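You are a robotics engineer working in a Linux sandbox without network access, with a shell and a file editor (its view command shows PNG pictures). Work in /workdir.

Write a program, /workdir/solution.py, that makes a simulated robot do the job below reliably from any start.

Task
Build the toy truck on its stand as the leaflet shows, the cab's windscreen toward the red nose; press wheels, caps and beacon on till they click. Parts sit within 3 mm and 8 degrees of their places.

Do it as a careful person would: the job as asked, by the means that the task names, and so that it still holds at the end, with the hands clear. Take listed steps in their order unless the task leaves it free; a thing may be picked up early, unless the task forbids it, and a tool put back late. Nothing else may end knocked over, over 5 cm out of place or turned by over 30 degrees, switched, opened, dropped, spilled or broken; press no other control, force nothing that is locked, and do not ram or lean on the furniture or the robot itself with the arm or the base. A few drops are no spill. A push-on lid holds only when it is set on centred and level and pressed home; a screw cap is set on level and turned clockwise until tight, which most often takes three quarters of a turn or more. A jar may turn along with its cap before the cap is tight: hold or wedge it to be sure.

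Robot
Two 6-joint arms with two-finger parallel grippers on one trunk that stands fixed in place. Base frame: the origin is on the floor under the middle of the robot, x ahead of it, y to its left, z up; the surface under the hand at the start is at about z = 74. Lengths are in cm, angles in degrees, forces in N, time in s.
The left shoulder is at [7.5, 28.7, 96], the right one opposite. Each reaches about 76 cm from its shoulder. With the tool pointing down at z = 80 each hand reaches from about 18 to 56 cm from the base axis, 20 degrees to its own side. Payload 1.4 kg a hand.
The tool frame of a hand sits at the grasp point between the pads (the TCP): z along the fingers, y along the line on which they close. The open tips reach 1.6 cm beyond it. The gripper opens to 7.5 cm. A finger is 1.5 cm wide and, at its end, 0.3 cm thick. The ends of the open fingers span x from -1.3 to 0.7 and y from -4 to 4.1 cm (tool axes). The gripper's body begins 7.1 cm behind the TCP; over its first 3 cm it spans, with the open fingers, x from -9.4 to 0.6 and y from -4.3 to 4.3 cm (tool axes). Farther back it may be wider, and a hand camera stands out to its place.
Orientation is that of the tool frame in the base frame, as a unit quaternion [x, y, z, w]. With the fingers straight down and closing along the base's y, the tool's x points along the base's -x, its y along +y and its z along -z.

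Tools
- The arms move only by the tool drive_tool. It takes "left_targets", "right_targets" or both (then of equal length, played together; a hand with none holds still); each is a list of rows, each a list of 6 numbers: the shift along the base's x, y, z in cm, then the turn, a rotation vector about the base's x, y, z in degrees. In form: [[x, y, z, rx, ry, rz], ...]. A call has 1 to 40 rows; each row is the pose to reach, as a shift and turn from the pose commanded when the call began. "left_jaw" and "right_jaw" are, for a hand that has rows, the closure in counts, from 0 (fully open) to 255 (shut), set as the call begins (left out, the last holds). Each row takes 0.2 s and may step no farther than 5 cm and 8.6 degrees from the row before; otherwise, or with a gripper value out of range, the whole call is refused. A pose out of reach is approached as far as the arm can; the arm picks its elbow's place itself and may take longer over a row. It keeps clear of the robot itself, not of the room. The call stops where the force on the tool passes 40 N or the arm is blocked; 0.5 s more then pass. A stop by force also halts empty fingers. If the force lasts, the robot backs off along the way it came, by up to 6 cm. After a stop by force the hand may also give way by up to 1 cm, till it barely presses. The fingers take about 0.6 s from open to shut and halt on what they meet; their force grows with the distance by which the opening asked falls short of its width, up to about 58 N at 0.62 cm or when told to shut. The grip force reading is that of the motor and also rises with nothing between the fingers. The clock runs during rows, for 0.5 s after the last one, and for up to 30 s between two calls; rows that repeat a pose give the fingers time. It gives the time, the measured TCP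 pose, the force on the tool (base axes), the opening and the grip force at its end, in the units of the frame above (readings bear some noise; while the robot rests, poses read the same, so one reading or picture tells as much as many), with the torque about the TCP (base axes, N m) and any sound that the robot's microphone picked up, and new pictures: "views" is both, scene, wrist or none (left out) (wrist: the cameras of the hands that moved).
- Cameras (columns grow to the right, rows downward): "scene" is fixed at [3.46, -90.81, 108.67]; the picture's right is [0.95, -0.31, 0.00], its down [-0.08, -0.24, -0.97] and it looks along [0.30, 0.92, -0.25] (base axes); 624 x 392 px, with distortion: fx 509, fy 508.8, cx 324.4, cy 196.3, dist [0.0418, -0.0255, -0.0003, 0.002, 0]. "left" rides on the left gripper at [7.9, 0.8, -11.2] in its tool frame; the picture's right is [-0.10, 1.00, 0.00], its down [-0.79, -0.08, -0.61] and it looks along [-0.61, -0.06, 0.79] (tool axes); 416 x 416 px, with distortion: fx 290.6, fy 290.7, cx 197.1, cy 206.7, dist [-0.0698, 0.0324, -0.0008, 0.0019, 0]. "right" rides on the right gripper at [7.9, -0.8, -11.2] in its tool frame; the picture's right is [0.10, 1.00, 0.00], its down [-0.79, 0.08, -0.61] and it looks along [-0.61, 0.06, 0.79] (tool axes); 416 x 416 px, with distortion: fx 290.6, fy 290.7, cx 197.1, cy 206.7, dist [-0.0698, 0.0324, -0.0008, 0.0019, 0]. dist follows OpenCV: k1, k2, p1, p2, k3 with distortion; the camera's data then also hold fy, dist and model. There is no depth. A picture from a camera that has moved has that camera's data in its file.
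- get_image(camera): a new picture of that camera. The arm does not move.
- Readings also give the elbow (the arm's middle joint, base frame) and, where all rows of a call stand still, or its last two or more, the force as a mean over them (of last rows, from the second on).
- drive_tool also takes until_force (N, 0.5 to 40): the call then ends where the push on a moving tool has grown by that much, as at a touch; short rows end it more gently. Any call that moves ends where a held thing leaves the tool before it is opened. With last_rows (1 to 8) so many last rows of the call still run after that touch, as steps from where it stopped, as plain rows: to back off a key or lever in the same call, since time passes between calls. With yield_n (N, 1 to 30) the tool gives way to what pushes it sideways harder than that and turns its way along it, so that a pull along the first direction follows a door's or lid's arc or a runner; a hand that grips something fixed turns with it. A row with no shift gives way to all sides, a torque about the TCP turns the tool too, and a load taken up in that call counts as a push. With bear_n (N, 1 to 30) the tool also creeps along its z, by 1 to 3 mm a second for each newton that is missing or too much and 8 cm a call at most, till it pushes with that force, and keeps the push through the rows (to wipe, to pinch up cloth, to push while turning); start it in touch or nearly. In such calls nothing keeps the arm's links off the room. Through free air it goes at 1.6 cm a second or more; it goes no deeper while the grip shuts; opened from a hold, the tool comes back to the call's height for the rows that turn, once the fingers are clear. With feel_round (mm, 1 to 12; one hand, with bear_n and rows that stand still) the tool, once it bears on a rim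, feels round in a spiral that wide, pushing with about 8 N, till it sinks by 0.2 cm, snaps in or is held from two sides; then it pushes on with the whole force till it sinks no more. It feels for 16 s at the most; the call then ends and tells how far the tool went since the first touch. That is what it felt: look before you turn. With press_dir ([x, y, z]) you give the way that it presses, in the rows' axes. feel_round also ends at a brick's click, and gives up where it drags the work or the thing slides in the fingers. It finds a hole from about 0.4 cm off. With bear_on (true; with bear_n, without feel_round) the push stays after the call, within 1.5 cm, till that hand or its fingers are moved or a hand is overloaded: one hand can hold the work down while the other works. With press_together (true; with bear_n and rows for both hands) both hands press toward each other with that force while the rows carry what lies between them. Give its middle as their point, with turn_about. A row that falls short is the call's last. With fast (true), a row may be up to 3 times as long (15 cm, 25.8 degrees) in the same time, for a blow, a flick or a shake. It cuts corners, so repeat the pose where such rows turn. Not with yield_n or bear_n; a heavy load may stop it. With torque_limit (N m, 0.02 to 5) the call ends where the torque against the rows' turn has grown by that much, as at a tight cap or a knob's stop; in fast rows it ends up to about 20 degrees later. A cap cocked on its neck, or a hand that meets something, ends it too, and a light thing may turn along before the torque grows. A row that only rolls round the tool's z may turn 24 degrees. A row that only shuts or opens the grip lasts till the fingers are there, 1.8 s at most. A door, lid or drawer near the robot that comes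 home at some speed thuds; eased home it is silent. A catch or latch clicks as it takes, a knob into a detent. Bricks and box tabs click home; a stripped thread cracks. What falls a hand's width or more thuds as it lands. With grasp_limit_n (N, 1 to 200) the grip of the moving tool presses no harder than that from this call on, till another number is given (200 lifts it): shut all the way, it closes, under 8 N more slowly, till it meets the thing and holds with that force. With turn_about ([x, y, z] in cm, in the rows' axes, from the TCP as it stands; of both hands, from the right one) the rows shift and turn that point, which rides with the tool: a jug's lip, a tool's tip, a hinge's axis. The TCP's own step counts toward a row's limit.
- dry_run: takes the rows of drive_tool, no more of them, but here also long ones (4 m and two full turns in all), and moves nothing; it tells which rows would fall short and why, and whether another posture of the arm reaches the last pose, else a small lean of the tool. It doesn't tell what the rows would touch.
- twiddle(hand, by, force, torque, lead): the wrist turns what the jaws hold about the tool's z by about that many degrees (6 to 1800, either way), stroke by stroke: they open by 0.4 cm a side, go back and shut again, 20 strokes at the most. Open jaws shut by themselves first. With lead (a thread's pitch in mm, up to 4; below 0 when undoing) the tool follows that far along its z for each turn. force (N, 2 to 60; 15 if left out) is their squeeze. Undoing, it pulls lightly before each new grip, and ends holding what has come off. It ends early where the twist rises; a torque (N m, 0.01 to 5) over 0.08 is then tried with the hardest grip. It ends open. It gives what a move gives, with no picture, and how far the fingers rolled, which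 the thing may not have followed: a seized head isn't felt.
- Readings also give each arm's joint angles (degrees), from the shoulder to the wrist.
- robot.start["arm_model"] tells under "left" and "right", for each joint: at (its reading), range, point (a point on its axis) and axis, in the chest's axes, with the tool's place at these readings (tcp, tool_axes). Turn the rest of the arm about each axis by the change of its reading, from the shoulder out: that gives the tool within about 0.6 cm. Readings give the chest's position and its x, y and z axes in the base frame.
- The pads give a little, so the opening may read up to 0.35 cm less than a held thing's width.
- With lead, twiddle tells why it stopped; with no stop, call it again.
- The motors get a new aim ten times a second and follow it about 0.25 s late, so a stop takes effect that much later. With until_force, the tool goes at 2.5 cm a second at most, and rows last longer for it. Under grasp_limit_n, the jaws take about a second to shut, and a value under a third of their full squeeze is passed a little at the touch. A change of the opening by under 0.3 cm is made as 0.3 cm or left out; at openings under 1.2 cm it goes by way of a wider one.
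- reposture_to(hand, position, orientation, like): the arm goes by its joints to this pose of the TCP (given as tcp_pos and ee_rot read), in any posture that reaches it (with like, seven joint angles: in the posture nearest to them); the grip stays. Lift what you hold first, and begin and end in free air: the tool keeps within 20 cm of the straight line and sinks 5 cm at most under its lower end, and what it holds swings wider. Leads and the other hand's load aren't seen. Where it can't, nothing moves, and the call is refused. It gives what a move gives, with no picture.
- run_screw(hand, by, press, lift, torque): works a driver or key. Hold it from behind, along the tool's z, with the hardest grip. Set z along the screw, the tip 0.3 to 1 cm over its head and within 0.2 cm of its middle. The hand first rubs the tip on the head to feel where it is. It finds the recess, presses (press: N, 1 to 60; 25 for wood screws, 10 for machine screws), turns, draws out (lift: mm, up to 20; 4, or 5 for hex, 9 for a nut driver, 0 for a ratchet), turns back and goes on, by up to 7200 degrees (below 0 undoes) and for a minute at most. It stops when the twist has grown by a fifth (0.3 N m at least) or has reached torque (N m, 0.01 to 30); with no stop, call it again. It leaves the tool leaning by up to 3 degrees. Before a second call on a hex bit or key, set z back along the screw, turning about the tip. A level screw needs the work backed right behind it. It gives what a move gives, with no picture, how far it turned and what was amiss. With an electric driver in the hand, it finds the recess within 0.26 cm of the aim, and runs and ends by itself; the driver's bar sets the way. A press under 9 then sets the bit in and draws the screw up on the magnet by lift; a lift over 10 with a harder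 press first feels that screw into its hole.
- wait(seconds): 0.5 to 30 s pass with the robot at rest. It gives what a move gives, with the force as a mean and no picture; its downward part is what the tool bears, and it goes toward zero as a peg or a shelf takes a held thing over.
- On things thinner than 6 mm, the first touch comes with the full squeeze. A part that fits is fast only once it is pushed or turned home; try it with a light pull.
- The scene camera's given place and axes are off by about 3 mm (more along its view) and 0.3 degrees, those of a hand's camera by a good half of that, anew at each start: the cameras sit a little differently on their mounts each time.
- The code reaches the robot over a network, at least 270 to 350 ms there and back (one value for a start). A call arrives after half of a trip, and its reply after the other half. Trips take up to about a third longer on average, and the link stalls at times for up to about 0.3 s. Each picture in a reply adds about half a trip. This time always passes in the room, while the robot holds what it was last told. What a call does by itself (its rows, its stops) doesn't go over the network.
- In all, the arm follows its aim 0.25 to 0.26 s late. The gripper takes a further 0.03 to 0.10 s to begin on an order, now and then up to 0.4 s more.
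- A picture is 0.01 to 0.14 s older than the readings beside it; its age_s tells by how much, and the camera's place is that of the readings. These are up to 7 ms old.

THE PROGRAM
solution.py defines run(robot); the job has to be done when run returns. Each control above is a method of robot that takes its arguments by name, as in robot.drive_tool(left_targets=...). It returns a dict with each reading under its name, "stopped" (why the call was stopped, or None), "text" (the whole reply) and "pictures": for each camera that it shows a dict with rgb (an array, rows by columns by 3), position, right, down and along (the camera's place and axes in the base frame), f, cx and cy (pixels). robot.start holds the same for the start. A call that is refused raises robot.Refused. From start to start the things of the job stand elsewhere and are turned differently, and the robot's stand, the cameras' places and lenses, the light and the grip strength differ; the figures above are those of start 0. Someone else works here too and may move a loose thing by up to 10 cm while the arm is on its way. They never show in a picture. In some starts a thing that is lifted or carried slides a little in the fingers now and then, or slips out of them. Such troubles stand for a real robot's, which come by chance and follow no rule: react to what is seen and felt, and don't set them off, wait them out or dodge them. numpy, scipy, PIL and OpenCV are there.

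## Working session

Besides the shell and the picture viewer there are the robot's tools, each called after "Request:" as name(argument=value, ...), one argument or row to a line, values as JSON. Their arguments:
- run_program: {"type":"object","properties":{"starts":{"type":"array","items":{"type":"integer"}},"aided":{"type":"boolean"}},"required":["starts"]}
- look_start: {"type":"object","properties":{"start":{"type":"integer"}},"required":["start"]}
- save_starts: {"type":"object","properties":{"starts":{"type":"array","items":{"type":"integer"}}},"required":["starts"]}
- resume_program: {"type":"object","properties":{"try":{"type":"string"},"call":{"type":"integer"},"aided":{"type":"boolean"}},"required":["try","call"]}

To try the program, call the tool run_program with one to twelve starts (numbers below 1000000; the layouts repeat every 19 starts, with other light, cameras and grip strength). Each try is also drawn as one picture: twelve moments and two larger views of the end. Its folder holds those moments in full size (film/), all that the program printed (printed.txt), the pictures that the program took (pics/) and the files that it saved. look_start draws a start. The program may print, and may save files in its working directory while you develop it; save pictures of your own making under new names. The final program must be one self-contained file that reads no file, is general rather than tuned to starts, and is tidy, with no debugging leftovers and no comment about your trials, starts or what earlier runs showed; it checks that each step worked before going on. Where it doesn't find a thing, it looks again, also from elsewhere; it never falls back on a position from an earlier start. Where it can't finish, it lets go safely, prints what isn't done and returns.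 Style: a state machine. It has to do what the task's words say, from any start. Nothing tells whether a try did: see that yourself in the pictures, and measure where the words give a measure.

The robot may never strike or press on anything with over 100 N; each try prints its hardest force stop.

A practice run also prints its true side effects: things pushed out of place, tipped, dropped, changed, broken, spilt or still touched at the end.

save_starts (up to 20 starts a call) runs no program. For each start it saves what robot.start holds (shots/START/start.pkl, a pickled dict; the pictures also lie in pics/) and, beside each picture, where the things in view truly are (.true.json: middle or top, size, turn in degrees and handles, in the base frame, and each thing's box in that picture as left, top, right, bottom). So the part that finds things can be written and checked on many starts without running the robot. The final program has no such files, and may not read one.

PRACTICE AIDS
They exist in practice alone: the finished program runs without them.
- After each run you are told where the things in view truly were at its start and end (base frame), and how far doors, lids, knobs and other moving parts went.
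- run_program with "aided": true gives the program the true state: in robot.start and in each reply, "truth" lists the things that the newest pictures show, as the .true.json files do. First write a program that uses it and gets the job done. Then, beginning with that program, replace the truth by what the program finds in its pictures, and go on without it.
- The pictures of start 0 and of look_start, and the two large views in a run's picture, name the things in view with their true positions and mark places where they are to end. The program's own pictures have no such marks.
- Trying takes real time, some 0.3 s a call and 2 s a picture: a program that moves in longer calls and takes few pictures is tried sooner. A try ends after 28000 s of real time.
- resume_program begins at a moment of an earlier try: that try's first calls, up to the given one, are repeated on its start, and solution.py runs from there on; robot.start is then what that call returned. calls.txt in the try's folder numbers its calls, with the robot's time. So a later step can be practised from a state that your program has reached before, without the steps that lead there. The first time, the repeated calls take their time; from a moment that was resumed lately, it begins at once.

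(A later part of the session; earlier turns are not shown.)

```bash
cd /workdir; ls; wc -l src/*.py; cat src/k_job.py
```

```text
ba.pkl
ba.py
build.py
c1.py
cal0.pkl
cams0.pkl
capset.pkl
ck.py
dev.py
dry.py
e1.py
e2.py
e3.py
e4.py
ed.py
g1.py
geo.py
kin.py
m2.py
m3.py
mont.py
nn.sh
p.sh
pics
rec.py
replay.py
runs
sheet.py
shots
show.py
solution.py
src
src_019
src_bak1
src_bak2
src_bak3
start0
sv.py
t1.py
t10.py
t11.py
t12.py
t13.py
t14.py
t15.py
t16.py
t17.py
t18.py
t19.py
t2.py
t20.py
t21.py
t22.py
t23.py
t24.py
t25.py
t26.py
t27.py
t28.py
t29.py
t3.py
t30.py
t31.py
t32.py
t33.py
t34.py
t35.py
t36.py
t37.py
t38.py
t39.py
t4.py
t40.py
t41.py
t42.py
t43.py
t44.py
t45.py
t46.py
t47.py
t48.py
t49.py
t5.py
t50.py
t51.py
t52.py
t53.py
t54.py
t55.py
t56.py
t57.py
t58.py
t59.py
t6.py
t60.py
t61.py
t62.py
t7.py
t8.py
t9.py
tab.py
te.py
v
xlib.py
   110 src/a_geom.py
   151 src/b_shapes.py
   200 src/c_parts.py
   382 src/d_vision.py
    81 src/e_arm.py
   173 src/f_belief.py
   504 src/g_scene.py
   195 src/h_room.py
   232 src/i_hand.py
   378 src/j_plan.py
   507 src/k_job.py
  2913 total

# ---------------------------------------------------------------- the job

class Job:
    """A state machine: each state is a method that gives the next one, and a setback leads to recover."""

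    SURVEY = [(13, -15), (15, 3), (31, 6), (29, -14), (44, -13), (44, 5)]
    SEARCH = [(0, 0), (0, -9), (-7, 3), (7, 3), (-7, -3), (7, -3)]
    PECKS = [(0, 0), (0, 0), (0, -1), (0, 1), (1, 0), (-1, 0)]
    PATIENCE = 12

    def __init__(self, robot):
        self.scene = Scene(robot.start)
        self.hands = {name: Hand(robot, self.scene, name) for name in SIDES}
        self.hand = self.hands['right']
        self.steps, self.tour = [], []
        self.failures = self.sweeps = self.clicks = self.follows = 0
        self.seats = self.seat = self.thing = self.move = self.spin = self.first_sight = None
        for hand in self.hands.values():
            hand.take(robot.start)
            self.scene.check_fingers(hand.view)

    def run(self, state):
        while state:
            try:
                state = state()
            except Setback as setback:
                print('Setback: %s.' % setback)
                self.failures += 1
                state = self.recover if self.failures < self.PATIENCE + 3 else self.finish

    # ------------------------------------------------------------ helpers

    def use(self, name):
        """Makes one hand the working one and parks the other."""
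        for hand in self.hands.values():
            if hand.name != name:
                self.hand = hand
                hand.park()
        self.hand = self.hands[name]
        return self.hand

    def nearer(self, point):
        """The hand to look at a point with: the working one, unless the point is far on the other side."""
        side = self.hand.side * (1 if self.hand.side * point[1] > -8 else -1)
        return self.use('left' if side > 0 else 'right')

    def wanted(self):
        """The kinds of which not all parts are known."""
        return [kind for kind in LOOSE_KINDS if sum(thing.sure for thing in self.scene.of_kind(kind)) < kind.count]

    def reach(self):
        """How far off the mat parts are looked for."""
        return 9 + 6 * self.sweeps

    def glance(self, point, distance, steepness, azimuth=None, kinds=None, keen=False):
        view = self.hand.look_at(point, distance, steepness * DEG, None if azimuth is None else azimuth * DEG)
        if view:
            self.scene.check_fingers(view)
            if not self.scene.leaflet:
                self.scene.find_leaflet(view)
            self.scene.discover(view, self.wanted() if kinds is None else kinds, self.reach(), keen)
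        return view

    def bearing(self, point):
        """The direction, in degrees, from the working arm's shoulder to a point."""
        return np.arctan2(point[1] - self.hand.side * SHOULDER[1], point[0] - SHOULDER[0]) / DEG

    def loose(self):
        return [thing for thing in self.scene.of_kind(self.seats[0].kind) if not thing.fitted]

    def aim(self, frame):
        """The tool's pose at which the held part has this pose; a round one may spin to suit the planned grasp."""
        grip = self.hand.grip
        if self.thing.kind.spun:
            planned = inverse(self.move.grasp)
            grip = pose(grip[:3, 3], swing(planned[:3, 2], grip[:3, 2]) @ planned[:3, :3])
        return frame @ inverse(grip)

    def before(self, short, offset=0.0):
        """The tool's pose with the held part this far short of its seat."""
        return self.aim(shifted(self.seat.pose(short, self.move.lean) @ self.spin, offset))

    def slipped_out(self):
        return self.hand.opening < self.move.width - 0.45

    def watch_load(self):
        """Follows the held part in the last picture, in case it has slid in the fingers."""
        hand = self.hand
        if self.slipped_out():
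            raise Setback('the %s slipped out of the fingers' % self.thing)
        fit = hand.view.fits.get(self.thing)
        if fit and fit.expected > 8 and (fit.quality + fit.match < 1.3 or fit.surprise > 12):
            lever = carry(fit.frame[:3, 3] - apply(hand.tool, EZ))
            slide = lever @ spread([0.1, 0.01, 0.4], [1, 10, 1], axes_from(hand.tool[:3, 1], -EZ)) @ lever.T
            if self.scene.relocate(hand.view, self.thing, slide, self.first_sight):
                self.first_sight = hand.view

    def watch_base(self):
        """Makes sure in the last picture that the thing which is to take the part is still in its own seat."""
        base, view = self.seat.base, self.hand.view
        fit = view.fits.get(base.thing)
        if base.kind in (MOTOR, CAB) and fit and fit.expected > 20 and fit.quality < 0.35:
            moved = self.scene.relocate(view, base.thing, spread(0.3, 12))
            if not base.holds(self.scene.frame(base.thing)) or not moved and fit.quality < 0.2:
                base.done = False
                raise Setback('the %s may have left its place' % base.thing)

    def allow_slip(self):
        self.scene.belief.loosen(self.thing, spread([0.02, 0.002, 0.02], [0.1, 0.7, 0.1]))

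    def let_go(self, parent, doubt, frame=None):
        """Opens the fingers and lifts the hand; the part is expected to stay, or to settle in the given pose."""
        hand, belief = self.hand, self.scene.belief
        belief.hand_over(self.thing, parent)
        if frame is not None:
            belief.put(self.thing, inverse(self.scene.frame(parent)) @ frame, np.zeros((6, 6)), parent)
        belief.loosen(self.thing, doubt)
        hand.load = None
        hand.jaws(min(self.move.width + 0.6, OPEN))
        hand.rise(look=True)

    def vacate(self, seat):
        """Takes a seat, and all that rests on its part, to be empty again."""
        for other in sum(self.steps, []):
            if other.base is seat and other.thing:
                self.vacate(other)
        self.scene.belief.hand_over(seat.thing, None)
        seat.thing.fitted = seat.thing.sure = seat.done = False
        seat.thing = None

    def verdict(self, seat):
        """Whether the last picture shows a part in its seat; None if it cannot tell. A white cap shows by hiding its post."""
        scene, view, thing = self.scene, self.hand.view, seat.thing
        if seat.kind is CAP:
            bare = scene.shows_post(view, apply(seat.pose(), (0, 0, 0.1)), thing)
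            return None if bare is None else not bare
        if thing in view.fits and not seat.kind.spun:
            scene.relocate(view, thing, spread(0.3, 10))
        fit, share = view.fits.get(thing), scene.filling(view, thing, seat.pose())
        if share is not None and share < 0.1:
            return False
        if fit and fit.support > 6 and fit.quality + fit.match > 0.85:
            return seat.holds(scene.frame(thing))
        if seat.kind.spun:
            return True if share is not None and share > (0.25 if seat.kind is SPACER else 0.6) else None
        return False if fit and fit.expected > 20 and fit.quality + fit.match < 0.6 else None

    def sits(self, seat):
        """Looks, from more than one side if need be, whether a part is in its seat; None if no picture tells."""
        against = 0
        for azimuth in (None, 50, -50, 0):
            if azimuth is not None or seat.thing is not self.thing:
                point = self.scene.frame(seat.thing)[:3, 3]
                self.nearer(point)
                self.scene.belief.loosen(seat.thing, spread(0.05, 1.5))
                if not self.glance(point, 17, 60, self.bearing(point) + (azimuth or 0), []):
                    continue
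            verdict = self.verdict(seat)
            if verdict:
                return True
            against += verdict is not None
            if against > 1:
                break
        return False if against else None

    def dropped_in(self, seat):
        """Whether a round part that has gone missing has ended in this seat after all."""
        seat.thing = self.scene.add(seat.kind, seat.frame, spread(0.1, 3), seat.base.thing)
        seat.thing.fitted, seat.clicked, seat.presses = True, False, 0
        found = False
        try:
            found = self.sits(seat)
        finally:
            if not found:
                self.scene.remove(seat.thing)
                seat.thing = None
        return found

    # ------------------------------------------------------------ finding things

    def find_chassis(self):
        for name, point in (('right', (45, -3)), ('left', (50, 3)), ('right', (38, -10)), ('left', (40, 8))):
            view = self.use(name).look_at(np.r_[point, CHASSIS_LEVEL], 36, 68 * DEG, 0)
            if view and self.scene.find_chassis(view):
                self.steps = leaflet_steps(self.scene)
                self.tour = list(self.first_tour())
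                return self.survey
        return self.finish

    def first_tour(self):
        """Each hand looks at the chassis from several sides, which calibrates it, and then over its half of the table."""
        for name in ('right', 'left'):
            side = SIDES[name]
            for distance, steepness, azimuth in ((28, 68, -20), (22, 50, -60), (22, 45, 10), (20, 70, -90)):
                yield name, ON_STAND[:3, 3], distance, steepness, side * azimuth, []
            yield name, ON_RESTS[:3, 3], 26, 75, 0
            for along, across in self.SURVEY:
                yield name, (-side * along, across, 0), 27, 72, 0

    def survey(self):
        """Takes the pictures of the first tour, and then looks again where a part that is still missing showed in part."""
        scene = self.scene
        while self.tour:
            name, point, *sight = self.tour.pop(0)
            self.use(name)
            self.glance(apply(scene.frame(scene.mat), point), *sight)
        while self.follows < 10:
            self.follows += 1
            hint = scene.take_hint([kind for kind in LOOSE_KINDS if len(scene.of_kind(kind)) < kind.count], self.reach())
            if hint:
                self.nearer(hint[1])
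                self.glance(hint[1], 24, 70, self.bearing(hint[1]))
        return self.choose

    def choose(self):
        """Takes up the first step of the leaflet that is not done."""
        if self.tour:
            return self.survey
        self.seats = next(filter(None, ([seat for seat in step if not seat.done] for step in self.steps)), None)
        if not self.seats or self.failures >= self.PATIENCE:
            return self.finish
        for seat in self.seats:
            if seat.thing:
                self.seat, self.thing = seat, None
                return self.check
        if not self.loose():
            return self.search
        self.thing = max(self.loose(), key=lambda thing: thing.quality + 0.1 * min(thing.sightings, 3) - 0.3 * thing.troubles)
        return self.study

    def search(self):
        """Looks for a missing part: first where there was a sign of one, then all over the table."""
        scene, kind = self.scene, self.seats[0].kind
        hint = scene.take_hint([kind], self.reach())
        if not hint and kind.spun and not self.sweeps and any(self.dropped_in(seat) for seat in self.seats):
            return self.choose
        if hint:
            views = [(hint[1], 24, 0), (hint[1], 19, 60), (hint[1], 19, -60)]
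        else:
            offset = np.array(self.SEARCH[self.sweeps % len(self.SEARCH)])
            views = [(apply(scene.frame(scene.mat), (*(offset + (-side * along, across)), 0)), 24, (50, -50, 0)[self.sweeps % 3])
                     for side in (self.hand.side, -self.hand.side) for along, across in [(0, -12), (5, 8)] + self.SURVEY]
            self.sweeps += 1
            self.failures += 2
        for point, distance, azimuth in views:
            self.nearer(point)
            self.glance(point, distance, 70, self.bearing(point) + azimuth, [kind], keen=bool(hint))
            if self.loose():
                break
        return self.choose

    def study(self):
        """Looks closely at the part till two pictures agree on it and, if it has a hole, on which end that is."""
        scene, thing = self.scene, self.thing
        self.nearer(scene.frame(thing)[:3, 3])
        agreed = 0
        for azimuth in (-40, 40, -90, 90, 0):
            frame = scene.frame(thing)
            bearing, steepness = self.bearing(frame[:3, 3]) + azimuth, 62
            if thing.kind in HOLLOW and not thing.ends_known and abs(frame[2, 2]) < 0.6 and azimuth:
                along = np.arctan2(frame[1, 2], frame[0, 2]) / DEG
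                bearing, steepness = bearing + (along - bearing + 90) % 180 - 90, 45
            view = self.glance(frame[:3, 3], 19, steepness, bearing)
            if thing not in scene.things:
                return self.choose
            if view and scene.review(view, thing):
                agreed += 1
                if thing.kind in HOLLOW and not thing.ends_known:
                    scene.check_ends(view, thing)
                if thing.kind not in HOLLOW or thing.ends_known or agreed > 2:
                    thing.sure = True
                    scene.settle(thing)
                    return self.plan
            if thing.misses > 1:
                break
        scene.forget(thing)
        raise Setback('the %s is not to be seen clearly' % thing)

    def plan(self):
        self.move = Planner(self.scene, self.thing, self.seats, self.failures).plan()
        if not self.move:
            self.thing.troubles += 1
            raise Setback('no way to take the %s' % self.thing)
        self.seat = self.move.seat
        return self.pick

    # ------------------------------------------------------------ carrying

    def pick(self):
        scene, thing, move = self.scene, self.thing, self.move
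        scene.belief.values[thing] = scene.belief.values[thing] @ inverse(scene.frame(thing)) @ move.source
        hand = self.use(move.hand)
        up = upward(move.source @ move.grasp)
        hand.hover(shifted(scene.frame(thing) @ move.grasp, 3.5 * up), look=True, opening=move.opening)
        if thing not in scene.things:
            return self.choose
        thing.doubted = thing.misses > 0 and not thing.doubted
        if thing.doubted:
            return self.study
        hand.take_slack(-up)
        hand.approach(shifted(scene.frame(thing) @ move.grasp, 1.3 * up), -up, 2.0, look=True)
        if thing not in scene.things:
            raise Setback('the %s is gone' % thing)
        hand.approach(scene.frame(thing) @ move.grasp, -up, 1.3)
        hand.shut(thing.kind.grip)
        if not -0.45 < hand.opening - move.width < 0.2:
            hand.jaws(move.opening)
            thing.troubles += 1
            scene.belief.loosen(thing, spread(0.5, 15))
            raise Setback('the fingers missed the %s' % thing)
        scene.grasp(hand.name, thing, move.grasp[:3, 1])
        hand.load = thing
        thing.carries += 1
        self.failures += thing.carries > 4
        self.first_sight = hand.look()
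        hand.rise(look=True)
        self.watch_load()
        return self.bring if move.seat else self.put_down

    def put_down(self):
        """Sets the part down on the mat, to take it again in a better way."""
        hand, target = self.hand, self.move.target
        self.allow_slip()
        hand.hover(self.aim(shifted(target, 2 * EZ)), look=True)
        self.watch_load()
        hand.take_slack(-EZ)
        hand.advance(self.aim(target), 0.5)
        self.let_go(None, spread(0.2, 10))
        return self.study if self.thing in self.scene.things else self.choose

    def bring(self):
        """Carries the part to a point above the mouth of its seat."""
        hand, seat = self.hand, self.seat
        self.spin = inverse(seat.pose(seat.short, self.move.lean)) @ self.move.target
        self.allow_slip()
        hand.hover(shifted(self.before(seat.stroke + 1.0), seat.lift * EZ), look=True)
        self.watch_load()
        self.watch_base()
        hand.take_slack(seat.inward)
        return self.insert

    def line_up(self, offset):
        """Brings the part up to the mouth, again and again, till the pictures show it in line."""
        hand, seat, shape = self.hand, self.seat, self.thing.shape
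        doubts = 0
        for attempt in range(7):
            hand.approach(self.before(seat.stroke + 0.3, offset), seat.inward, sway=0.2, look=True)
            self.watch_load()
            self.watch_base()
            error = twist_between(hand.tool, self.before(seat.stroke + 0.3, offset))
            points = apply(self.scene.frame(self.thing), -shape.half[2:, None] * EZ if self.thing.kind.spun else shape.corners)
            misses = np.cross(error[:3] + np.cross(error[3:], points - hand.tool[:3, 3]), seat.inward)
            placed = hand.view.anchored or hand.sees(self.scene.chassis)
            if placed and np.linalg.norm(misses, axis=1).max() < 0.04 + 0.004 * shape.radius + 0.012 * attempt:
                return
            doubts += not placed or attempt > 0 and error[:3] @ seat.inward > 0.25
            if doubts > 1:
                break
        raise Setback('the %s does not line up with its place' % self.thing)

    def slides_in(self, offset):
        """Pushes the part in by stages, so lightly that it stops at what it meets. Tells whether it went all the way."""
        hand, seat, scene = self.hand, self.seat, self.scene
        home = seat.pose()[:3, 3]
        for stage in seat.stages:
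            self.allow_touch()
            hand.advance(self.before(stage, offset), look=True)
            place = scene.frame(self.thing)[:3, 3]
            left = max((home - place) @ seat.inward, (seat.pose()[:3, 3] - place) @ seat.inward)
            aside = np.linalg.norm(np.cross(place - seat.pose()[:3, 3], seat.inward))
            if left > max(stage, seat.short) + 0.28 or aside > 0.4 or self.slipped_out():
                return False
        return True

    def allow_touch(self):
        """Allows for the light things of the truck to give way to a touch."""
        self.scene.jostle(0.5)
        if self.seat.kind is WHEEL:
            self.scene.belief.loosen(self.seat.base.thing, spread([0.03, 0.07, 0.02], [2.5, 0.2, 0.7]))

    def insert(self):
        """Lines the part up and slides it in; where it is held up, it backs off and tries a little aside."""
        hand, seat = self.hand, self.seat
        self.clicks = hand.clicks
        for peck in self.PECKS:
            offset = self.scene.frame(seat.base.thing)[:3, :2] @ peck * 0.08
            self.line_up(offset)
            if self.slides_in(offset):
                if seat.kind in (CAP, BEACON):
                    self.push_home(self.before(0.1, offset), hand.grip[:3, 3])
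                return self.release
            hand.advance(self.before(seat.stroke + 0.6, offset), 0.5)
            self.allow_touch()
            self.allow_slip()
        raise Setback('the %s does not go in' % self.thing)

    def release(self):
        seat, thing = self.seat, self.thing
        seat.thing, thing.fitted = thing, True
        seat.clicked, seat.presses = self.hand.clicks > self.clicks, 0
        self.allow_touch()
        short = seat.short if seat.push_fit and not seat.clicked else 0
        self.let_go(seat.base.thing, spread(0.04, 1) if seat.clicked else spread(0.1, 3), seat.pose(short) @ self.spin)
        return self.check

    def check(self):
        """Makes sure by sight that the part sits in its seat."""
        seat = self.seat
        if self.sits(seat) is False:
            if seat.clicked and seat.base.base and self.sits(seat.base) is False:
                seat = seat.base
            self.vacate(seat)
            raise Setback('the %s does not sit in its place' % seat.kind)
        self.thing = seat.thing
        self.watch_base()
        if seat.push_fit and not seat.clicked and (seat.presses < 2 or seat.left(self.scene.frame(seat.thing)) > 0.1):
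            return self.squeeze if seat.kind is WHEEL else self.press
        seat.done, self.failures, self.sweeps = True, 0, 0
        return self.choose

    # ------------------------------------------------------------ pressing home

    def come_down(self, poses, opening, without):
        """Brings a hand to just above the best of these poses, and gives that pose as the last picture has it."""
        scene, base = self.scene, self.seat.base.thing
        name, tool = best_pose(scene, poses, opening, without, self.hand.name)
        local, up = inverse(scene.frame(base)) @ tool, upward(tool) if opening else EZ
        hand = self.use(name)
        hand.hover(shifted(tool, 3 * up), look=True, opening=opening)
        self.watch_base()
        hand.take_slack(-up)
        hand.approach(shifted(scene.frame(base) @ local, 1.2 * up), -up, 1.8, look=True)
        return scene.frame(base) @ local

    def squeeze(self):
        """Presses a wheel onto its axle between the fingers, so that nothing pushes on the truck."""
        seat = self.seat
        tool = self.come_down(squeezing_poses(seat), 5.2, [seat.thing, seat.base.thing])
        hand = self.hand
        hand.approach(tool, -upward(tool), 1.2)
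        self.clicks = hand.clicks
        hand.shut()
        hand.jaws(5.0)
        return self.pressed()

    def press(self):
        """Presses a cap or the beacon down with the shut fingertips."""
        tool = self.come_down(pressing_poses(self.seat), 0, [self.seat.thing])
        hand = self.hand
        hand.approach(shifted(tool, 0.4 * EZ), -EZ, 0.8)
        self.clicks = hand.clicks
        hand.advance(tool)
        self.push_home(shifted(tool, -0.1 * EZ), FINGERTIPS)
        return self.pressed()

    def push_home(self, tool, point):
        """Pushes down at a point of the hand, and then harder, till there is a click."""
        for force in (18, 28):
            if self.hand.clicks == self.clicks:
                self.hand.push(tool, point, -force * EZ)

    def pressed(self):
        seat, clicked = self.seat, self.hand.clicks > self.clicks
        seat.clicked, seat.presses = clicked, seat.presses + 1
        self.allow_touch()
        if clicked:
            self.scene.belief.put(seat.thing, seat.frame, spread(0.04, 1), seat.base.thing)
        self.hand.rise(look=True)
        if not clicked:
            raise Setback('the %s did not click' % self.thing)
        return self.check

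    # ------------------------------------------------------------ setbacks and the end

    def recover(self):
        """Backs off, and gets the hand empty: a held part goes back to where it was taken."""
        hand, scene = self.hand, self.scene
        if hand.load and self.slipped_out():
            scene.forget(hand.load)
            hand.load = None
        if hand.tool[2, 3] < CRUISE + 4:
            hand.rise(2.8)
        if not hand.load:
            return self.choose if self.steps else self.find_chassis
        self.thing.troubles += 1
        self.move.target = shifted(self.move.source, 0.1 * EZ)
        return self.put_down

    def finish(self):
        """Takes the hands away, and tells what is not done."""
        for step in self.steps:
            if not all(seat.done for seat in step):
                print('Not done: %d of %d, %s.' % (sum(not seat.done for seat in step), len(step), step[0].kind))
        if not self.steps:
            print('Not done: the chassis was not found.')
        for hand in sorted(self.hands.values(), key=lambda hand: hand is not self.hand):
            with suppress(Setback):
                if hand.load:
                    hand.set_down()
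            for _ in range(3):
                with suppress(Setback):
                    hand.park()
                    break
                with suppress(Setback):
                    hand.rise()
        return None
```

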